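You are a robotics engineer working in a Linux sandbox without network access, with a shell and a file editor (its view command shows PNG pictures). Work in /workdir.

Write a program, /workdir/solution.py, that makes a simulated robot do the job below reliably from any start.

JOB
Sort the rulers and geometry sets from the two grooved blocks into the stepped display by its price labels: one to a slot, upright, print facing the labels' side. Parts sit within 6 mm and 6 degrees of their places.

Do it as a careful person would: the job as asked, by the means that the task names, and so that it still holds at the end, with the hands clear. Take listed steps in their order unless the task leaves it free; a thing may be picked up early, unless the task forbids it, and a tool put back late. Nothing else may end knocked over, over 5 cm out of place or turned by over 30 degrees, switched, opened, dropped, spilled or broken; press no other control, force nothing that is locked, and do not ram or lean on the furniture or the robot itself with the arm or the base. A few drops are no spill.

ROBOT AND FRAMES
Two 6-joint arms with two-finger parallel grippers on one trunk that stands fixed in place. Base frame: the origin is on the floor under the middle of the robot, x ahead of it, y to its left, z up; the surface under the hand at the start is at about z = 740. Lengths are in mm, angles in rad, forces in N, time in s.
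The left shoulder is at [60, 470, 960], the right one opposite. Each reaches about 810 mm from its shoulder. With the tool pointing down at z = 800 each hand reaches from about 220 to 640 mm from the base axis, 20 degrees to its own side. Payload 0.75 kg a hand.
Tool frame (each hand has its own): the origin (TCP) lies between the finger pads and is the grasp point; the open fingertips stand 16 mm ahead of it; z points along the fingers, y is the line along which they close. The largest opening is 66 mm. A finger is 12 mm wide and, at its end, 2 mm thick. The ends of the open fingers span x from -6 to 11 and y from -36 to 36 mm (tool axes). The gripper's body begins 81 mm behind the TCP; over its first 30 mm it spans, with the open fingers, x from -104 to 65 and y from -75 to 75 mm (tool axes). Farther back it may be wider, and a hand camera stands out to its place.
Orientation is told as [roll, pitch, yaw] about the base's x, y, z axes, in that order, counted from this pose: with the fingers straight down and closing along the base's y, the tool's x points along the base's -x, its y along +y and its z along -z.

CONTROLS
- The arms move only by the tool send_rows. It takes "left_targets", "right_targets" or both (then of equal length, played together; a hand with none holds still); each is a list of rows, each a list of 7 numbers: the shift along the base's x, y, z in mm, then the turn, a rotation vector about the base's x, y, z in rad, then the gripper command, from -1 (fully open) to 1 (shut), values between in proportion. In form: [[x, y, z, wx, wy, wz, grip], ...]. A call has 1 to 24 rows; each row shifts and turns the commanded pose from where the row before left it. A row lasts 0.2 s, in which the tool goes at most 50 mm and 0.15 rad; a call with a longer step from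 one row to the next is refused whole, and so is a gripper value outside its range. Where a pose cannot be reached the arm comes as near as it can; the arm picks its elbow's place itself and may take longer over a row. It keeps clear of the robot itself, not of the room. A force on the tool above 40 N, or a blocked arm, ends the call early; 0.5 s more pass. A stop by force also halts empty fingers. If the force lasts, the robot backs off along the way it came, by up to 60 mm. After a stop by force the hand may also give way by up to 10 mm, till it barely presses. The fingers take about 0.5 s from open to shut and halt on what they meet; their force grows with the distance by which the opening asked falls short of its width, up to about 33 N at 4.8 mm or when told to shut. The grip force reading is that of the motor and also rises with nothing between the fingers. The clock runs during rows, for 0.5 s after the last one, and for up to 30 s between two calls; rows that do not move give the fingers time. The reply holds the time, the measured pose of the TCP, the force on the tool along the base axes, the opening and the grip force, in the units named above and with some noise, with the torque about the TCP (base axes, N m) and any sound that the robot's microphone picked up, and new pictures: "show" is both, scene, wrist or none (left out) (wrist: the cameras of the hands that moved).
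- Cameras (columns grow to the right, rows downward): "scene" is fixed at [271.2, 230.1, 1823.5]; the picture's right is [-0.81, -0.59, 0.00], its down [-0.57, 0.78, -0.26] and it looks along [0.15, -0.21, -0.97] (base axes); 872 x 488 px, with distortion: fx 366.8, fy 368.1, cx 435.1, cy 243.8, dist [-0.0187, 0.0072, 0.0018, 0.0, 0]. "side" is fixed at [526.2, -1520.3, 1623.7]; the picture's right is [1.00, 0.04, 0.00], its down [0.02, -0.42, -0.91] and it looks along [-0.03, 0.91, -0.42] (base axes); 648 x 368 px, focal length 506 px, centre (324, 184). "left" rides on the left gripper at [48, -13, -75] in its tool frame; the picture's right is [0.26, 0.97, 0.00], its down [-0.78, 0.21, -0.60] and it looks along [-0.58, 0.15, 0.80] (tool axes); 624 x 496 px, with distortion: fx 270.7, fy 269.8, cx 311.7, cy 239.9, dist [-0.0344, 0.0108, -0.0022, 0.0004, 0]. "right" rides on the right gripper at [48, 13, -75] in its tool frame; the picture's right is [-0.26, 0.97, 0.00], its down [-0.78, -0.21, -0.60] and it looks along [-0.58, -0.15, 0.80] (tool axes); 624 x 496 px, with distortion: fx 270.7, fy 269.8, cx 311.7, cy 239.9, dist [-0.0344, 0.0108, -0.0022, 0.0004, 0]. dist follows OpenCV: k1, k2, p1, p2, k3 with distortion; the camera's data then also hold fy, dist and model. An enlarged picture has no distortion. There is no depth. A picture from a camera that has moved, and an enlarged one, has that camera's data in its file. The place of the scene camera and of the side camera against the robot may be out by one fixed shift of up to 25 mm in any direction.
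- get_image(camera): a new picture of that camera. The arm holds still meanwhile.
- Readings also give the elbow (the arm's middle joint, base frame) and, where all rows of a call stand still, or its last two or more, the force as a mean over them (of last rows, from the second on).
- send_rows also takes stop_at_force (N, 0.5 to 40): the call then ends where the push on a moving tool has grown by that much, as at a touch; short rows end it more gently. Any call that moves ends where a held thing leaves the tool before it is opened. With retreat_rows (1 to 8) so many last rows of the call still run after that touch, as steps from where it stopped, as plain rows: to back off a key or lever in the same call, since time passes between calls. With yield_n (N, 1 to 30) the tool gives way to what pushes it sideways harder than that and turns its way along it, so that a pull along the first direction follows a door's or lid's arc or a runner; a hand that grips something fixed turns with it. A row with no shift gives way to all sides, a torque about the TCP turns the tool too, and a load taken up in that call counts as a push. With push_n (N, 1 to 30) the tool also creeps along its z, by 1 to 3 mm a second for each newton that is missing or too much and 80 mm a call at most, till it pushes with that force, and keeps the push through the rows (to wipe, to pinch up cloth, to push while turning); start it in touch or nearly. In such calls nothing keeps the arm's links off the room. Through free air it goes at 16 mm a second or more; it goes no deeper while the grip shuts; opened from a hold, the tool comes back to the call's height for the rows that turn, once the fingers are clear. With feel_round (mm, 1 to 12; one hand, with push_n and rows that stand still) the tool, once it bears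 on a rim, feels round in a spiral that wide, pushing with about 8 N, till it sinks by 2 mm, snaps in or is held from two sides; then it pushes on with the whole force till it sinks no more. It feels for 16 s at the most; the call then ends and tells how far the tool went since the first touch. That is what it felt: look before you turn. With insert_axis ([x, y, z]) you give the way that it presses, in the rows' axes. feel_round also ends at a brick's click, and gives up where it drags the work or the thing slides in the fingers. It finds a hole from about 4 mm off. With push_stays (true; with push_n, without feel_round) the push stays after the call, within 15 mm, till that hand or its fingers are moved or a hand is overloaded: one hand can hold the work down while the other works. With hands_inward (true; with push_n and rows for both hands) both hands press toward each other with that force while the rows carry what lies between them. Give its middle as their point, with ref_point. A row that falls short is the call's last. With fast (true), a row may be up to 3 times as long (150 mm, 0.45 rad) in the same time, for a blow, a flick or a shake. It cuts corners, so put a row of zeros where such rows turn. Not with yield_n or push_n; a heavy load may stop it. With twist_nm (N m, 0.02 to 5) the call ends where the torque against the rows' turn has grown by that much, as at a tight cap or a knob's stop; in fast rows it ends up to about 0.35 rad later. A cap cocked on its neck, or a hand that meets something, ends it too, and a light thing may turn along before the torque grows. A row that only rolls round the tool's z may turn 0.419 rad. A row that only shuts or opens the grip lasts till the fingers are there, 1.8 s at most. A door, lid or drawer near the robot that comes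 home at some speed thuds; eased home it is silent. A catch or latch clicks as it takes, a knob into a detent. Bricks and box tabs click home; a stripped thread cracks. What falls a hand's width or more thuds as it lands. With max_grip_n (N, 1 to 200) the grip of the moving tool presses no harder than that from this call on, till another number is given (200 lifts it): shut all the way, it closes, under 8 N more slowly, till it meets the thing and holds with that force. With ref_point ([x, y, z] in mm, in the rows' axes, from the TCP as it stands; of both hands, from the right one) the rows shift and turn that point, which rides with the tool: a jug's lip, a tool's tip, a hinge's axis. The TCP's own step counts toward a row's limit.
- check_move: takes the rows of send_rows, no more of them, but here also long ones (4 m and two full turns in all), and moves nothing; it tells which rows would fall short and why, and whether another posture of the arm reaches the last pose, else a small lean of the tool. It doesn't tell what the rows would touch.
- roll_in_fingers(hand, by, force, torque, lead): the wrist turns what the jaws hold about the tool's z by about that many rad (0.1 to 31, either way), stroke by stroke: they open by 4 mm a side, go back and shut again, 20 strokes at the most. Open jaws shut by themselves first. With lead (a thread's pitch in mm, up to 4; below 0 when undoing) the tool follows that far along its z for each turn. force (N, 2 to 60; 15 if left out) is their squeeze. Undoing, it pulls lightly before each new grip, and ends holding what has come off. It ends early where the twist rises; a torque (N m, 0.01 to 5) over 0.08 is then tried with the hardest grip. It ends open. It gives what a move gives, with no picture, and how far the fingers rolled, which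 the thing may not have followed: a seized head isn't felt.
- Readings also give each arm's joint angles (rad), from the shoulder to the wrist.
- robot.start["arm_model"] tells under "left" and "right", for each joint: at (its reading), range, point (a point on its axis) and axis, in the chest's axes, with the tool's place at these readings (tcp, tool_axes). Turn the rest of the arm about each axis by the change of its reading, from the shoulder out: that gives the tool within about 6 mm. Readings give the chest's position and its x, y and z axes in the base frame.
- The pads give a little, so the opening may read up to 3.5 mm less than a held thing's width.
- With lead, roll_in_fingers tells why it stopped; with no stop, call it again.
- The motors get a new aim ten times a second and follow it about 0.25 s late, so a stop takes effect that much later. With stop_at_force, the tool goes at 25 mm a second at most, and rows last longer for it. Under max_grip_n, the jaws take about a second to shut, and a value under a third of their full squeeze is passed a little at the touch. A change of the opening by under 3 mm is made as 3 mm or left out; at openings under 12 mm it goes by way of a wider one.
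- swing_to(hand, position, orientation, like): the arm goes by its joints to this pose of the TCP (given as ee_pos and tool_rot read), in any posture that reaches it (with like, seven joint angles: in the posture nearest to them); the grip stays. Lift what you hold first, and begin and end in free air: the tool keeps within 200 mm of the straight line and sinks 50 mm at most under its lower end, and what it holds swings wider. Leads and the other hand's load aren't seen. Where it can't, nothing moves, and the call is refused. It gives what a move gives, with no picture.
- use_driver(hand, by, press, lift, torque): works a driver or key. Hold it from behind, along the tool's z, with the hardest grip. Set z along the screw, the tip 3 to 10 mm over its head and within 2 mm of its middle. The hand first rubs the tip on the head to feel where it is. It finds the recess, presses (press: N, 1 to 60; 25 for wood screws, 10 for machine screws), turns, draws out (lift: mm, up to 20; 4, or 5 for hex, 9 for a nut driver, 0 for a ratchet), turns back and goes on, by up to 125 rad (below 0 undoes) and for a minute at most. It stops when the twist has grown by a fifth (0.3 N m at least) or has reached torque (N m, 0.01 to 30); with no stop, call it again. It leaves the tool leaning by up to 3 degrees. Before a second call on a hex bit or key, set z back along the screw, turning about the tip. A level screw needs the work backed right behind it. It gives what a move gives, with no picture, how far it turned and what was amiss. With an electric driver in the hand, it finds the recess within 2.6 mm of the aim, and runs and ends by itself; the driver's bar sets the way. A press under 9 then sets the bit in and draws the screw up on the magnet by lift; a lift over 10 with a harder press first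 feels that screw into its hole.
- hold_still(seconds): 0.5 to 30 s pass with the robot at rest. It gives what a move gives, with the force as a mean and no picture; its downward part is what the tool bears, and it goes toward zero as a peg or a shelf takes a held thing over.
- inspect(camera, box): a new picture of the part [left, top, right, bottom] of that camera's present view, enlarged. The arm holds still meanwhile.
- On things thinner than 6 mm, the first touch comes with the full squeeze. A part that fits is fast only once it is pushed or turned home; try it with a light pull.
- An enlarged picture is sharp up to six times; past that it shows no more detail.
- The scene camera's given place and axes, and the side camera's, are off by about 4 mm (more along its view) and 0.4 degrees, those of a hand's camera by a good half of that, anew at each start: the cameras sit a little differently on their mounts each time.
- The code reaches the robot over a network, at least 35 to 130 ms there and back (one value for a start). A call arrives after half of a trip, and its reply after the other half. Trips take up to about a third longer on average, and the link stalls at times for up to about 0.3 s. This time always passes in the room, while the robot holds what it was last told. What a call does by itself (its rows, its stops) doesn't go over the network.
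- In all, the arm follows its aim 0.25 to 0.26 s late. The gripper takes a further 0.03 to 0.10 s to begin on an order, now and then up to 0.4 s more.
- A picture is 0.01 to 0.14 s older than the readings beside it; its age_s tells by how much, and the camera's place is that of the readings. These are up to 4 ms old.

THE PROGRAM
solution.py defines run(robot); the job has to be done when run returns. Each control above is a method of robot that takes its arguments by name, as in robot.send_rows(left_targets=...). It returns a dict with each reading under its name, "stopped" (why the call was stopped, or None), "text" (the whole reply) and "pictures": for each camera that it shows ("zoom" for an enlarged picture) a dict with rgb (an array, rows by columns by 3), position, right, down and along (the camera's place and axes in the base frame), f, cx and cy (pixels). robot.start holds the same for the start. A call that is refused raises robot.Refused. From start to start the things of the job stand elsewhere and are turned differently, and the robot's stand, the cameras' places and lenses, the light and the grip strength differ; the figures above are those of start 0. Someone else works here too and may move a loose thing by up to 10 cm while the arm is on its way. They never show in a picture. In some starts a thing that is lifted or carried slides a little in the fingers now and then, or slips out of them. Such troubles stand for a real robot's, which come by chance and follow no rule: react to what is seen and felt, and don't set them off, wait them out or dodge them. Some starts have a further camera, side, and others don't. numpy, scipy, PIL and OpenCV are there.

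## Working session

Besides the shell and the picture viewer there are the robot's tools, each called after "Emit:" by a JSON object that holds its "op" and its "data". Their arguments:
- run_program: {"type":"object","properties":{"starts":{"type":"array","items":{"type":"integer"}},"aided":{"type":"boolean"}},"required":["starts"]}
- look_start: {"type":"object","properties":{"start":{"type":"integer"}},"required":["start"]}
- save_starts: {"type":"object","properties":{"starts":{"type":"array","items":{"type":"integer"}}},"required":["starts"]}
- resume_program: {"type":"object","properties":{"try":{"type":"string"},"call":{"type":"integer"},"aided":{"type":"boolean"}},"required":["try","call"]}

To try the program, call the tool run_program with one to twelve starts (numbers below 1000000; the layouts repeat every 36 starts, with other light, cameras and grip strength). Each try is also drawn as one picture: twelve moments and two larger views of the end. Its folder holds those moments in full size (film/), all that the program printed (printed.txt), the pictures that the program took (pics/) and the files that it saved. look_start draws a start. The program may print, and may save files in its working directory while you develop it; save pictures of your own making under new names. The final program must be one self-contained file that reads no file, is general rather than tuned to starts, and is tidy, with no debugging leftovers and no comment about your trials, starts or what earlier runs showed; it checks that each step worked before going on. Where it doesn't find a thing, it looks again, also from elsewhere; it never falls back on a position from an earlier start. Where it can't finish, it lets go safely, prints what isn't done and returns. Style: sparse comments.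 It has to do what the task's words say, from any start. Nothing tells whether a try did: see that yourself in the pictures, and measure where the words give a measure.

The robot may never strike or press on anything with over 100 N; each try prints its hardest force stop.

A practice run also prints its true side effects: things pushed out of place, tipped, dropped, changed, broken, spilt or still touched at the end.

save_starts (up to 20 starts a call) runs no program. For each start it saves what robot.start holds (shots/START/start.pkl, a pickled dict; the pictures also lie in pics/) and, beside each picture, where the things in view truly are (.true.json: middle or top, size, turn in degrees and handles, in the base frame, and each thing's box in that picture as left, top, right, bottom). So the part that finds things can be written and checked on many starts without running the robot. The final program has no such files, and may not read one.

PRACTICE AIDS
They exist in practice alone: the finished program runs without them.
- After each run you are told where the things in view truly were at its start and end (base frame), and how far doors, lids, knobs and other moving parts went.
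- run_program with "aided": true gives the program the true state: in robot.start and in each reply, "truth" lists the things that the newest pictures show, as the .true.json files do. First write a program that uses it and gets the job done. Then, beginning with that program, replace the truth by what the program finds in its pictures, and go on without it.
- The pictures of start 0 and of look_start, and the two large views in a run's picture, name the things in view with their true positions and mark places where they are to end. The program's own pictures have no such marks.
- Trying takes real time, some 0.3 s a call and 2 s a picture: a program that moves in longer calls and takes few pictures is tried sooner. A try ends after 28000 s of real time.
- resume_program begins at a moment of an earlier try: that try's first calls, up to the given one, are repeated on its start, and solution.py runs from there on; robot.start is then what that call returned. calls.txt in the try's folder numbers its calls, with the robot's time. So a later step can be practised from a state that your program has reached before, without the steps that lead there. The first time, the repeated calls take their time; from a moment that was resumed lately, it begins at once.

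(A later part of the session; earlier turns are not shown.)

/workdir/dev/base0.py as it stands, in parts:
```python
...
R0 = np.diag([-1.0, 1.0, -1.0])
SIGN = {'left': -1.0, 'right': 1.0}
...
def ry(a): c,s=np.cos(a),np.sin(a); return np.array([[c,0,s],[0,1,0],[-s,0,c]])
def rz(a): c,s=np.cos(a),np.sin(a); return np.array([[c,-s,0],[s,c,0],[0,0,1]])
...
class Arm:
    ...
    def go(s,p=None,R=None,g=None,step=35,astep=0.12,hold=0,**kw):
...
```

```bash
cd /workdir; head -c 6500 runs/004_start10/printed.txt; ls runs/004_start10 runs/004_start10/pics; head -20 runs/004_start10/calls.txt
```

```text
/workdir/runs/004_start10 ['.link', 'solution.py', 'printed.txt', 'pics'] True 2
['stopped', 'text', 'time_s', 'left_ee_pos', 'left_tool_rot', 'left_force', 'left_wrist_torque', 'left_opening', 'left_gripper_force', 'left_joint angles', 'left_elbow', 'right_ee_pos', 'right_tool_rot', 'right_force', 'right_wrist_torque', 'right_opening', 'right_gripper_force', 'right_joint angles', 'right_elbow', 'chest position', 'chest axes', 'truth', 'pictures', 'arm_model']
left cmd [ 330.  200. 1100.] err [  5.   -2.9 -11.2] [1.1 0.9 0. ] fk [ 0.4 -0.1 -0.4] [0.02 0.04 0.03] F [2.3, -1.8, -6.2] op 66.0 None [0.782, 0.126, 0.0, 1.318, -0.002, 1.733, 0.782]
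right cmd [ 280. -100. 1100.] err [  2.    4.4 -12.2] [-1.5  1.   0. ] fk [ 0.1  0.5 -0.4] [-0.01  0.08  0.11] F [0.1, 1.6, -8.1] op 66.0 None [1.035, 0.318, 0.0, 1.049, 0.002, 1.819, 1.033]
left cmd [ 200.  620. 1120.] err [ 4.  -9.5  5.9] [-1.9 -1.  -1.3] fk [ 0.3  0.6 -0. ] [-0.05  0.1  -0.13] F [-5.2, -24.5, -11.2] op 66.0 None [-0.799, -0.485, 0.0, 1.813, 0.026, 1.827, -0.819]
right cmd [ 200. -620. 1120.] err [-1.8  3.2  5.6] [1.7 0.1 0.2] fk [ 0.1 -0.6  0.1] [-0.01  0.07  0.05] F [-5.1, 5.7, -7.5] op 66.0 None [-0.824, -0.48, 0.0, 1.81, 0.007, 1.831, -0.826]
1.7726085186004639 taken
1.357863426208496 3.05 times; it has an f, cx and cy of its own {'position': array([ 119.6,   13.9, 1843.1]), 'right': array([ 0.0607, -0.9982,  0.    ]), 'down': array([-0.9208, -0.056 , -0.3859]), 'along': array([ 0.3852,  0.0234, -0.9225]), 'f': 1952.6, 'cx': 497.5, 'cy': 164.0, 'age_s': 0.076, 'rgb': (487, 872, 3)}
right cmd [ 280. -100. 1100.] err [ 0.6 -1.2  1.3] [ 0.5 -0.2  0.1] fk [0.2 0.4 0.5] [0.1  0.02 0.08] F [-7.5, -14.5, -10.9] op 0.0 None [1.031, 0.272, 0.0, 1.068, 0.002, 1.803, 1.028]
right cmd [ 260.    0. 1000.] err [ 0.4 -4.2  6. ] [ 0.2 -0.1 -0.2] fk [ 0.1  0.5 -0.4] [-0.04  0.18  0.12] F [-8.3, -19.2, -5.5] op 0.0 None [1.164, 0.55, 0.0, 0.951, 0.002, 1.639, 1.166]
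right cmd [260.   0. 880.] err [-2.5 -2.4  1.9] [ 0.   0.1 -0.1] fk [-0.4  0.7 -0.4] [-0.    0.11  0.12] F [3.4, 9.4, 3.3] op 0.0 None [1.283, 0.557, 0.0, 1.391, -0.316, 1.127, 1.41]
{'position': array([189.3,  10.7, 939.6]), 'right': array([0.2452, 0.9667, 0.0739]), 'down': array([ 0.5655, -0.2045,  0.799 ]), 'along': array([ 0.7875, -0.1541, -0.5968]), 'f': 263.4, 'cx': 312.1, 'cy': 238.0, 'age_s': 0.02, 'rgb': (497, 624, 3)}
{'position': array([189.4,  10.7, 939.4]), 'right': array([0.2448, 0.9668, 0.074 ]), 'down': array([ 0.565 , -0.2042,  0.7994]), 'along': array([ 0.7879, -0.1539, -0.5963]), 'f': 526.3, 'cx': -0.6, 'cy': 277.6, 'age_s': 0.037, 'rgb': (497, 624, 3)}
right cmd [260.   0. 880.] err [-2.4 -2.8  0.9] [-0.1 -0.1 -0. ] fk [ 0.1  0.4 -0.3] [0.01 0.07 0.08] F [1.5, 4.9, 1.7] op 0.0 None [1.283, 0.557, 0.0, 1.395, -0.321, 1.124, 1.412]
right cmd [260.   0. 880.] err [-2.5 -2.8  0.9] [-0.1 -0.1 -0. ] fk [ 0.2  0.4 -0.3] [0.01 0.07 0.08] F [0.9, 3.8, 1.4] op 0.0 None [1.283, 0.557, 0.0, 1.395, -0.321, 1.124, 1.412]
right cmd [260.   0. 880.] err [-2.5 -2.9  0.8] [-0.1 -0.1 -0. ] fk [ 0.1  0.2 -0.5] [-0.05  0.08  0.08] F [1.8, 2.6, 1.3] op 0.0 None [1.283, 0.557, 0.0, 1.396, -0.321, 1.124, 1.412]
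right cmd [262.   0. 880.] err [-4.4 -2.5  0.7] [ 0.1 -0.1  0. ] fk [ 0.1  0.4 -0.4] [-0.11  0.06  0.07] F [1.9, 7.8, 2.1] op 0.0 None [1.283, 0.557, 0.0, 1.396, -0.321, 1.121, 1.412]
right cmd [264.   0. 880.] err [-4.2 -2.5  0.6] [ 0.2 -0.1  0.1] fk [-0.1  0.4 -0.2] [ 0.02  0.02 -0.  ] F [1.7, 7.6, 3.7] op 0.0 None [1.279, 0.557, 0.0, 1.396, -0.321, 1.117, 1.41]
right cmd [266.   0. 880.] err [-3.8 -3.   0.5] [ 0.3 -0.2  0.1] fk [-0.1  0.5 -0.1] [-0.01  0.11 -0.  ] F [1.3, 4.2, 2.8] op 0.0 None [1.274, 0.557, 0.0, 1.396, -0.321, 1.114, 1.405]
right cmd [268.   0. 880.] err [-3.9 -3.8  0.5] [ 0.2 -0.2  0.1] fk [ 0.4  0.7 -0.1] [ 0.14  0.08 -0.  ] F [-0.2, 1.0, 2.8] op 0.0 None [1.269, 0.557, 0.0, 1.396, -0.321, 1.112, 1.401]
right cmd [268.   2. 880.] err [-3.5 -5.4  1. ] [ 0.3 -0.2  0.1] fk [ 0.1  0.6 -0.3] [0.07 0.07 0.02] F [-5.7, -16.4, -0.4] op 0.0 None [1.269, 0.557, 0.0, 1.395, -0.321, 1.112, 1.4]
right cmd [268.   4. 880.] err [-2.4 -4.8  2.7] [ 0.5 -0.3  0. ] fk [-0.1  0.5  0.3] [0.09 0.   0.09] F [-4.8, -17.1, -2.2] op 0.0 None [1.269, 0.56, 0.0, 1.382, -0.321, 1.117, 1.398]
right cmd [268.   6. 880.] err [-2.2 -5.6  2.6] [ 0.5 -0.3  0. ] fk [ 0.1  0.1 -0.1] [-0.02  0.01  0.02] F [-5.7, -19.3, -1.0] op 0.0 None [1.269, 0.565, 0.0, 1.375, -0.321, 1.121, 1.398]
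right cmd [268.   8. 880.] err [-0.9 -5.3  3.4] [ 0.5 -0.4  0. ] fk [-0.1  0.6  0.5] [ 0.07  0.03 -0.  ] F [-5.1, -19.3, -0.9] op 0.0 None [1.269, 0.572, 0.0, 1.358, -0.321, 1.129, 1.396]
right cmd [268.   8. 882.] err [-1.1 -5.7  1.4] [ 0.3 -0.4 -0. ] fk [-0.1  0.  -0.6] [-0.04  0.11 -0.  ] F [-4.1, -17.2, -1.3] op 0.0 None [1.269, 0.574, 0.0, 1.358, -0.321, 1.133, 1.396]
right cmd [268.   8. 884.] err [-0.9 -4.8  1.4] [ 0.3 -0.4 -0. ] fk [ 0.1 -0.3 -0.5] [-0.09  0.06  0.04] F [-4.8, -16.7, -1.9] op 0.0 None [1.269, 0.574, 0.0, 1.351, -0.321, 1.14, 1.393]
right cmd [268.   8. 886.] err [-0.9 -5.1  0. ] [ 0.2 -0.3  0.1] fk [-0.   0.6 -0.1] [0.04 0.06 0.09] F [-4.0, -16.9, -1.6] op 0.0 None [1.269, 0.574, 0.0, 1.347, -0.319, 1.143, 1.389]
right cmd [268.   8. 888.] err [-1.3 -5.5 -1.5] [-0.1 -0.3  0.1] fk [ 0.2 -0.1 -0.4] [-0.02  0.06  0.  ] F [-4.1, -13.8, -2.6] op 0.0 None [1.269, 0.574, 0.0, 1.346, -0.319, 1.15, 1.388]
right cmd [268.   8. 886.] err [-1.3 -5.4  0.6] [-0.1 -0.3  0.1] fk [ 0.2 -0.2 -0.5] [-0.02  0.06  0.  ] F [-4.3, -12.6, 0.0] op 0.0 None [1.269, 0.574, 0.0, 1.346, -0.319, 1.15, 1.388]
right cmd [268.   8. 884.] err [-1.2 -4.9  2.4] [ 0.1 -0.3  0.1] fk [-0.6  0.7  0.4] [-0.02  0.01  0.08] F [-2.8, -10.6, 2.1] op 0.0 None [1.271, 0.574, 0.0, 1.344, -0.319, 1.148, 1.388]
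right cmd [268.   8. 882.] err [-1.2 -3.3  4.5] [ 0.5 -0.4  0.1] fk [-0.3  0.7  0.4] [0.02 0.04 0.14] F [-0.1, -2.7, 4.0] op 0.0 None [1.271, 0.574, 0.0, 1.344, -0.319, 1.14, 1.391]
right cmd [268.   8. 880.] err [-1.1 -2.5  6.2] [ 0.8 -0.4  0.1] fk [-0.3  0.7  0.7] [0.05 0.   0.03] F [1.4, 1.5, 4.6] op 0.0 None [1.271, 0.574, 0.0, 1.344, -0.319, 1.136, 1.393]
right hand would fall short: row 1 (row 1: joint 2 at its end (1 is at the shoulder); short by 285.0 mm and 0.0 rad; no clear posture reaches the last pose from here)
time_s: 30.0
left_ee_pos: [204.1, 610.0, 1126.8]
left_tool_rot: [-0.035, -0.014, -0.026]
left_force: [-2.4, -20.6, -5.0]
left_wrist_torque: [1.4, -0.17, -0.07]
left_opening: 66.0
left_gripper_force: 0.runs/004_start10:
calls.txt
film
film.png
pics
printed.txt
solution.py

runs/004_start10/pics:
000_left.json
000_left.png
000_right.json
000_right.png
000_scene.json
000_scene.png
000_side.json
000_side.png
006_scene.json
006_scene.png
007_zoom.json
007_zoom.png
008_zoom.json
008_zoom.png
009_zoom.json
009_zoom.png
013_right.json
013_right.png
015_right.json
015_right.png
016_zoom.json
016_zoom.png
017_zoom.json
017_zoom.png
1 1.4 s send_rows
2 2.1 s send_rows
3 5.3 s send_rows
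4 9.0 s send_rows
5 9.0 s get_image
6 9.1 s inspect
7 9.1 s inspect
8 9.2 s inspect
9 12.9 s send_rows
10 14.5 s send_rows
11 14.5 s get_image
12 15.9 s send_rows
13 15.9 s get_image
14 15.9 s inspect
15 16.0 s inspect
16 16.8 s send_rows
17 17.5 s send_rows
18 18.2 s send_rows
19 18.9 s send_rows
20 19.7 s send_rows
```

View /workdir/runs/004_start10/film.png

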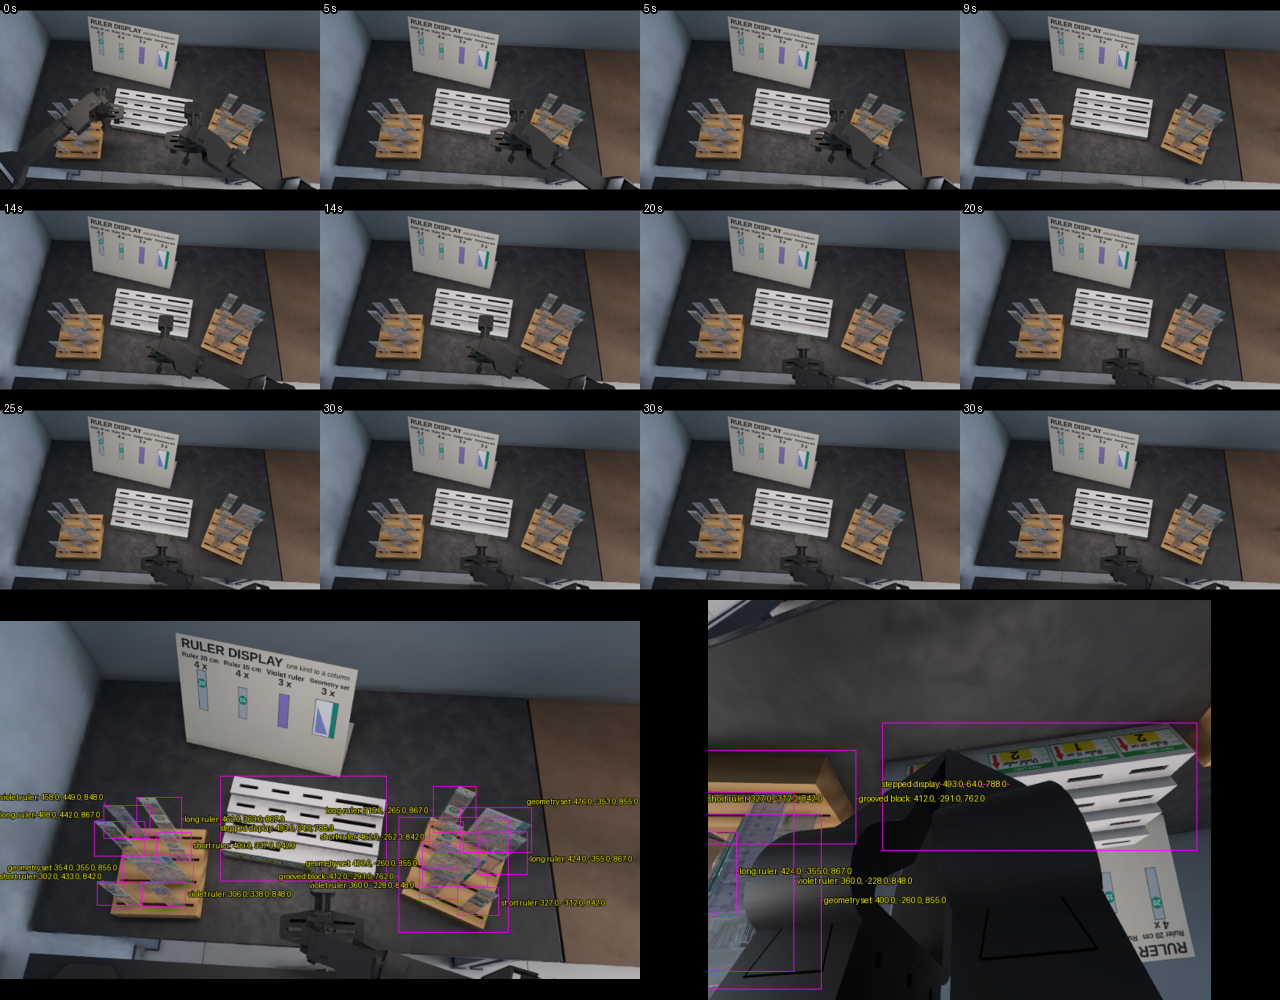

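```bash
cd /workdir; cat > dev/m.py <<'E'
import sys,cv2,numpy as np
def mosaic(ims,cols,out='/workdir/v/a.png',scale=1):
    ims=[cv2.imread(i) if isinstance(i,str) else i for i in ims]
    if scale!=1: ims=[cv2.resize(i,None,fx=scale,fy=scale,interpolation=cv2.INTER_AREA if scale<1 else cv2.INTER_CUBIC) for i in ims]
    ims=[i if i.ndim==3 else np.dstack([i]*3) for i in ims]
    h=max(i.shape[0] for i in ims); w=max(i.shape[1] for i in ims)
    rows=(len(ims)+cols-1)//cols
    M=np.zeros((rows*h,cols*w,3),np.uint8)
    for k,i in enumerate(ims): M[k//cols*h:k//cols*h+i.shape[0],k%cols*w:k%cols*w+i.shape[1]]=i
    cv2.imwrite(out,M)
if __name__=='__main__':
    mosaic(sys.argv[3:],int(sys.argv[1]),scale=float(sys.argv[2]))
E
cd runs/004_start10/pics; python3 /workdir/dev/m.py 2 1 007_zoom.png 008_zoom.png 009_zoom.png 017_zoom.png; cat 008_zoom.json
```

```text
{"position": [119.6, 13.9, 1843.1], "right": [0.0607, -0.9982, 0.0], "down": [-0.9208, -0.056, -0.3859], "along": [0.3852, 0.0234, -0.9225], "f": 1683.8, "cx": -131.9, "cy": 76.4, "age_s": 0.07}
```

View /workdir/v/a.png

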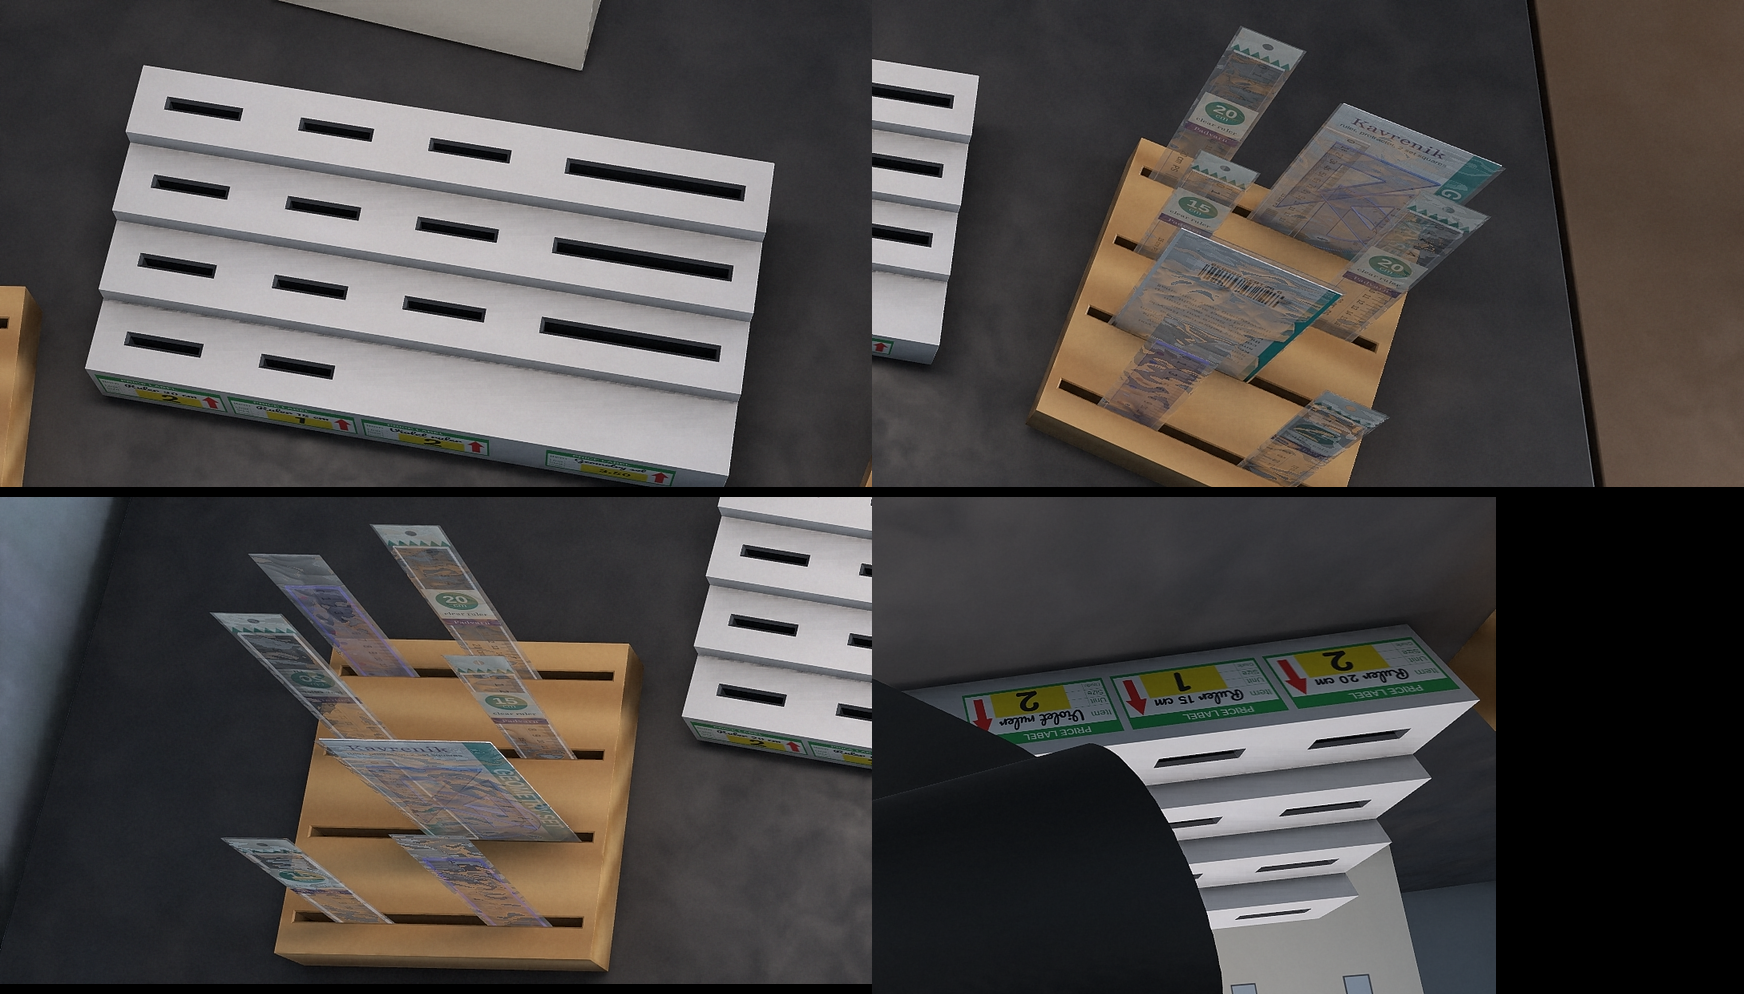

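```bash
cd /workdir; cat > dev/cam.py <<'E'
import json,cv2,numpy as np
def load(path):
    p=json.load(open(path+'.json'))
    for k in ('position','right','down','along'): p[k]=np.array(p[k])
    p['rgb']=cv2.imread(path+'.png')[:,:,::-1].copy()
    return p
def proj(p,X):
    d=np.asarray(X,float)-p['position']; z=d@p['along']; x=d@p['right']/z; y=d@p['down']/z
    if 'dist' in p:
        k1,k2,p1,p2,k3=p['dist']; r=x*x+y*y; g=1+k1*r+k2*r*r+k3*r**3
        x,y=x*g+2*p1*x*y+p2*(r+2*x*x),y*g+p1*(r+2*y*y)+2*p2*x*y
    return np.stack([p['f']*x+p['cx'],p.get('fy',p['f'])*y+p['cy']],-1)
def ray(p,uv):
    uv=np.asarray(uv,float)
    x=(uv[...,0]-p['cx'])/p['f']; y=(uv[...,1]-p['cy'])/p['f']
    return p['along']+x[...,None]*p['right']+y[...,None]*p['down']
def onz(p,uv,z):
    r=ray(p,uv); return p['position']+r*((z-p['position'][2])/r[...,2])[...,None]
E
cat > dev/t1.py <<'E'
from cam import *
from m import mosaic
p=load('/workdir/runs/004_start10/pics/007_zoom')
a=np.radians(-97); u=np.array([np.cos(a),np.sin(a),0]); v=np.array([-u[1],u[0],0]); c=np.array([493,64,0])
def L(uv,z):
    X=onz(p,uv,z)-c; return np.round([X@u,X@v],1)
print(L([143,65],837),L([774,162],837),L([126,130],837),L([766,231],837))
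for z in (815,818,820,822): print(z,L([129,142],z),L([112,210],z),L([760,241],z),L([752,313],z))
for z in (798,800,803,807): print(z,L([116,222],z),L([99,290],z),L([749,323],z),L([741,393],z))
for z in (778,780,783,786,792): print(z,L([102,300],z),L([85,369],z),L([737,402],z),L([729,476],z))
im=p['rgb'][:,:,::-1]
mosaic([cv2.resize(im[50:240,100:400],None,fx=3,fy=3,interpolation=cv2.INTER_CUBIC),cv2.resize(im[130:320,490:790],None,fx=3,fy=3,interpolation=cv2.INTER_CUBIC)],2)
E
cd dev; python3 t1.py
```

```text
[-191.4   72.8] [170.4  78.7] [-190.6   31.7] [171.4  36.9]
815 [-193.3   33.4] [-192.1   -8.9] [170.5  39.1] [171.7  -3.8]
818 [-192.4   32.3] [-191.3  -10. ] [170.3  38. ] [171.5  -4.9]
820 [-191.9   31.5] [-190.7  -10.7] [170.1  37.2] [171.3  -5.6]
822 [-191.3   30.7] [-190.1  -11.4] [170.   36.4] [171.2  -6.3]
798 [-192.7   -9.8] [-191.6  -51.4] [172.1  -4. ] [173.1 -45.1]
800 [-192.2  -10.5] [-191.1  -52. ] [171.9  -4.7] [173.  -45.7]
803 [-191.3  -11.5] [-190.2  -52.9] [171.7  -5.7] [172.8 -46.6]
807 [-190.2  -12.9] [-189.1  -54.1] [171.4  -7.1] [172.5 -47.8]
778 [-193.8  -51. ] [-192.7  -92.6] [173.1 -44.6] [174.5 -87.4]
780 [-193.3  -51.6] [-192.1  -93.2] [173.  -45.2] [174.3 -87.9]
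783 [-192.5  -52.5] [-191.3  -93.9] [172.8 -46.1] [174.1 -88.7]
786 [-191.7  -53.4] [-190.5  -94.7] [172.5 -47. ] [173.9 -89.4]
792 [-190.   -55.1] [-188.9  -96.2] [172.1 -48.8] [173.4 -91. ]
```

View /workdir/v/a.png

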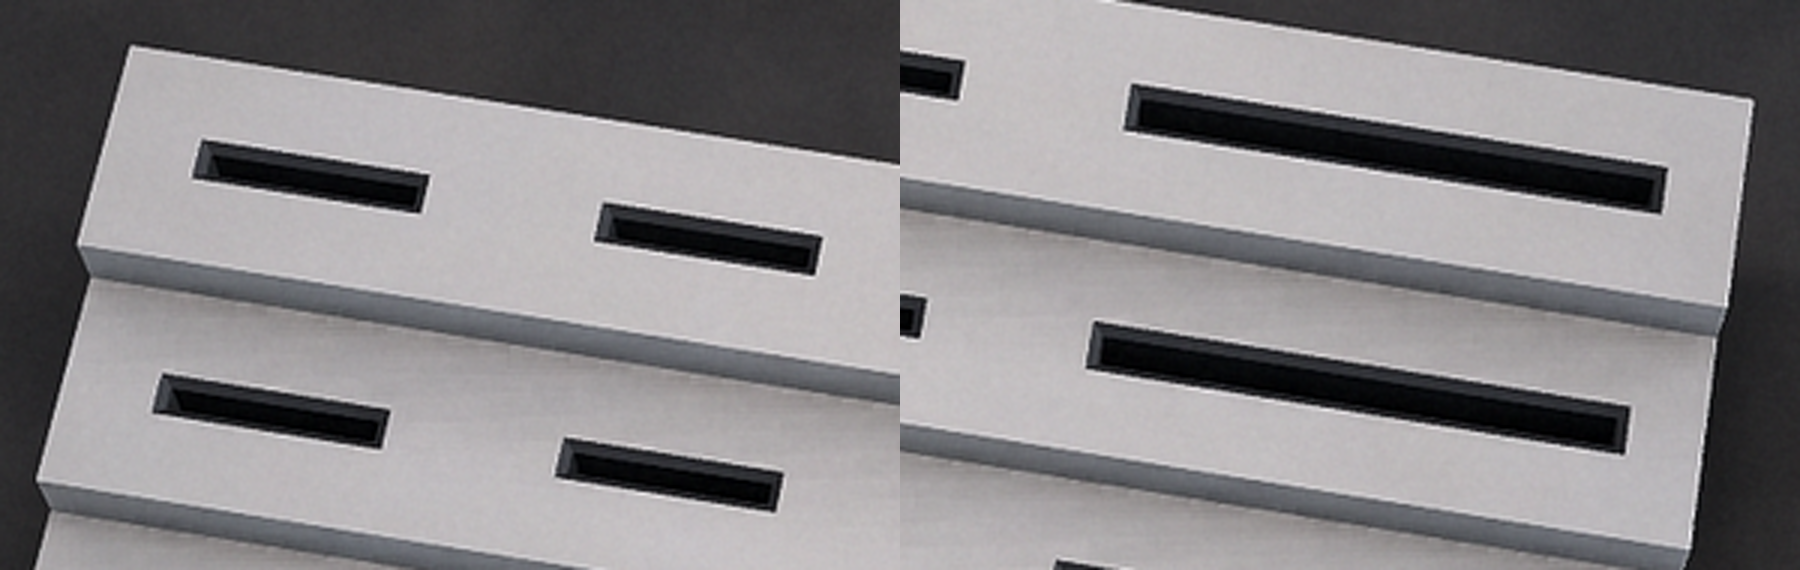

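```bash
cd /workdir; cat dev/base0.py > solution.py; sed -n '7,12p' dev/cam.py >> solution.py; cat >> solution.py <<'E'
def run(robot):
    L=Arm(robot,'left'); Rr=Arm(robot,'right')
    truth=robot.start['truth']
    if isinstance(truth,dict): truth=truth['things']
    for a in (L,Rr):
        a.go([a.p[0],a.p[1],1100])
        s=-SIGN[a.h]
        a.go([300,a.p[1]*0.5+s*150,1100])
        a.go([120,s*200,1080],R=rz(-s*0.9)@R0)
    r=robot.get_image(camera='scene'); p=r['pictures']['scene']
    D=[t for t in truth if t['name']=='stepped display'][0]
    its=[t for t in truth if 'ruler' in t['name'] or 'geom' in t['name']]
    def zoom(c,rad,z0,z1):
        P=proj(p,[[c[0]+dx,c[1]+dy,z] for dx,dy in ((rad,0),(-rad,0),(0,rad),(0,-rad),(.7*rad,.7*rad),(-.7*rad,.7*rad),(.7*rad,-.7*rad),(-.7*rad,-.7*rad)) for z in (z0,z1)])
        b=[*np.maximum(P.min(0),0),*np.minimum(P.max(0),[872,488])]
        robot.inspect(camera='scene',box=[int(x) for x in b])
    zoom(D['centre'],200,780,840)
    for s in (1,-1):
        c=np.mean([t['centre'] for t in its if (t['centre'][1]-20)*s>0],0)
        zoom(c,135,760,960)
    for a in (L,Rr):
        s=-SIGN[a.h]
        c=np.mean([t['centre'] for t in its if (t['centre'][1]-20)*s>0],0)
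        sh=np.array([60,470*s,0]); az=np.arctan2(c[1]-sh[1],c[0]-sh[0])
        e=np.array([np.cos(az),np.sin(az),0])
        q=c-e*200; q[2]=1060
        if np.linalg.norm((q-sh)[:2])<250: q=sh+e*250; q[2]=1060
        a.go(q,R=rz(az)@ry(-0.35)@R0,g=-1)
        robot.get_image(camera=a.h)
        c=np.array(D['centre']); az=np.arctan2(c[1]-sh[1],c[0]-sh[0]); e=np.array([np.cos(az),np.sin(az),0])
        q=c-e*200; q[2]=1060
        a.go(q,R=rz(az)@ry(-0.35)@R0,g=-1)
        robot.get_image(camera=a.h)
        robot.inspect(camera=a.h,box=[156,40,468,288])
        a.go([120,s*200,1080],R=rz(-s*0.9)@R0)
E
```

```text
(no output)
```

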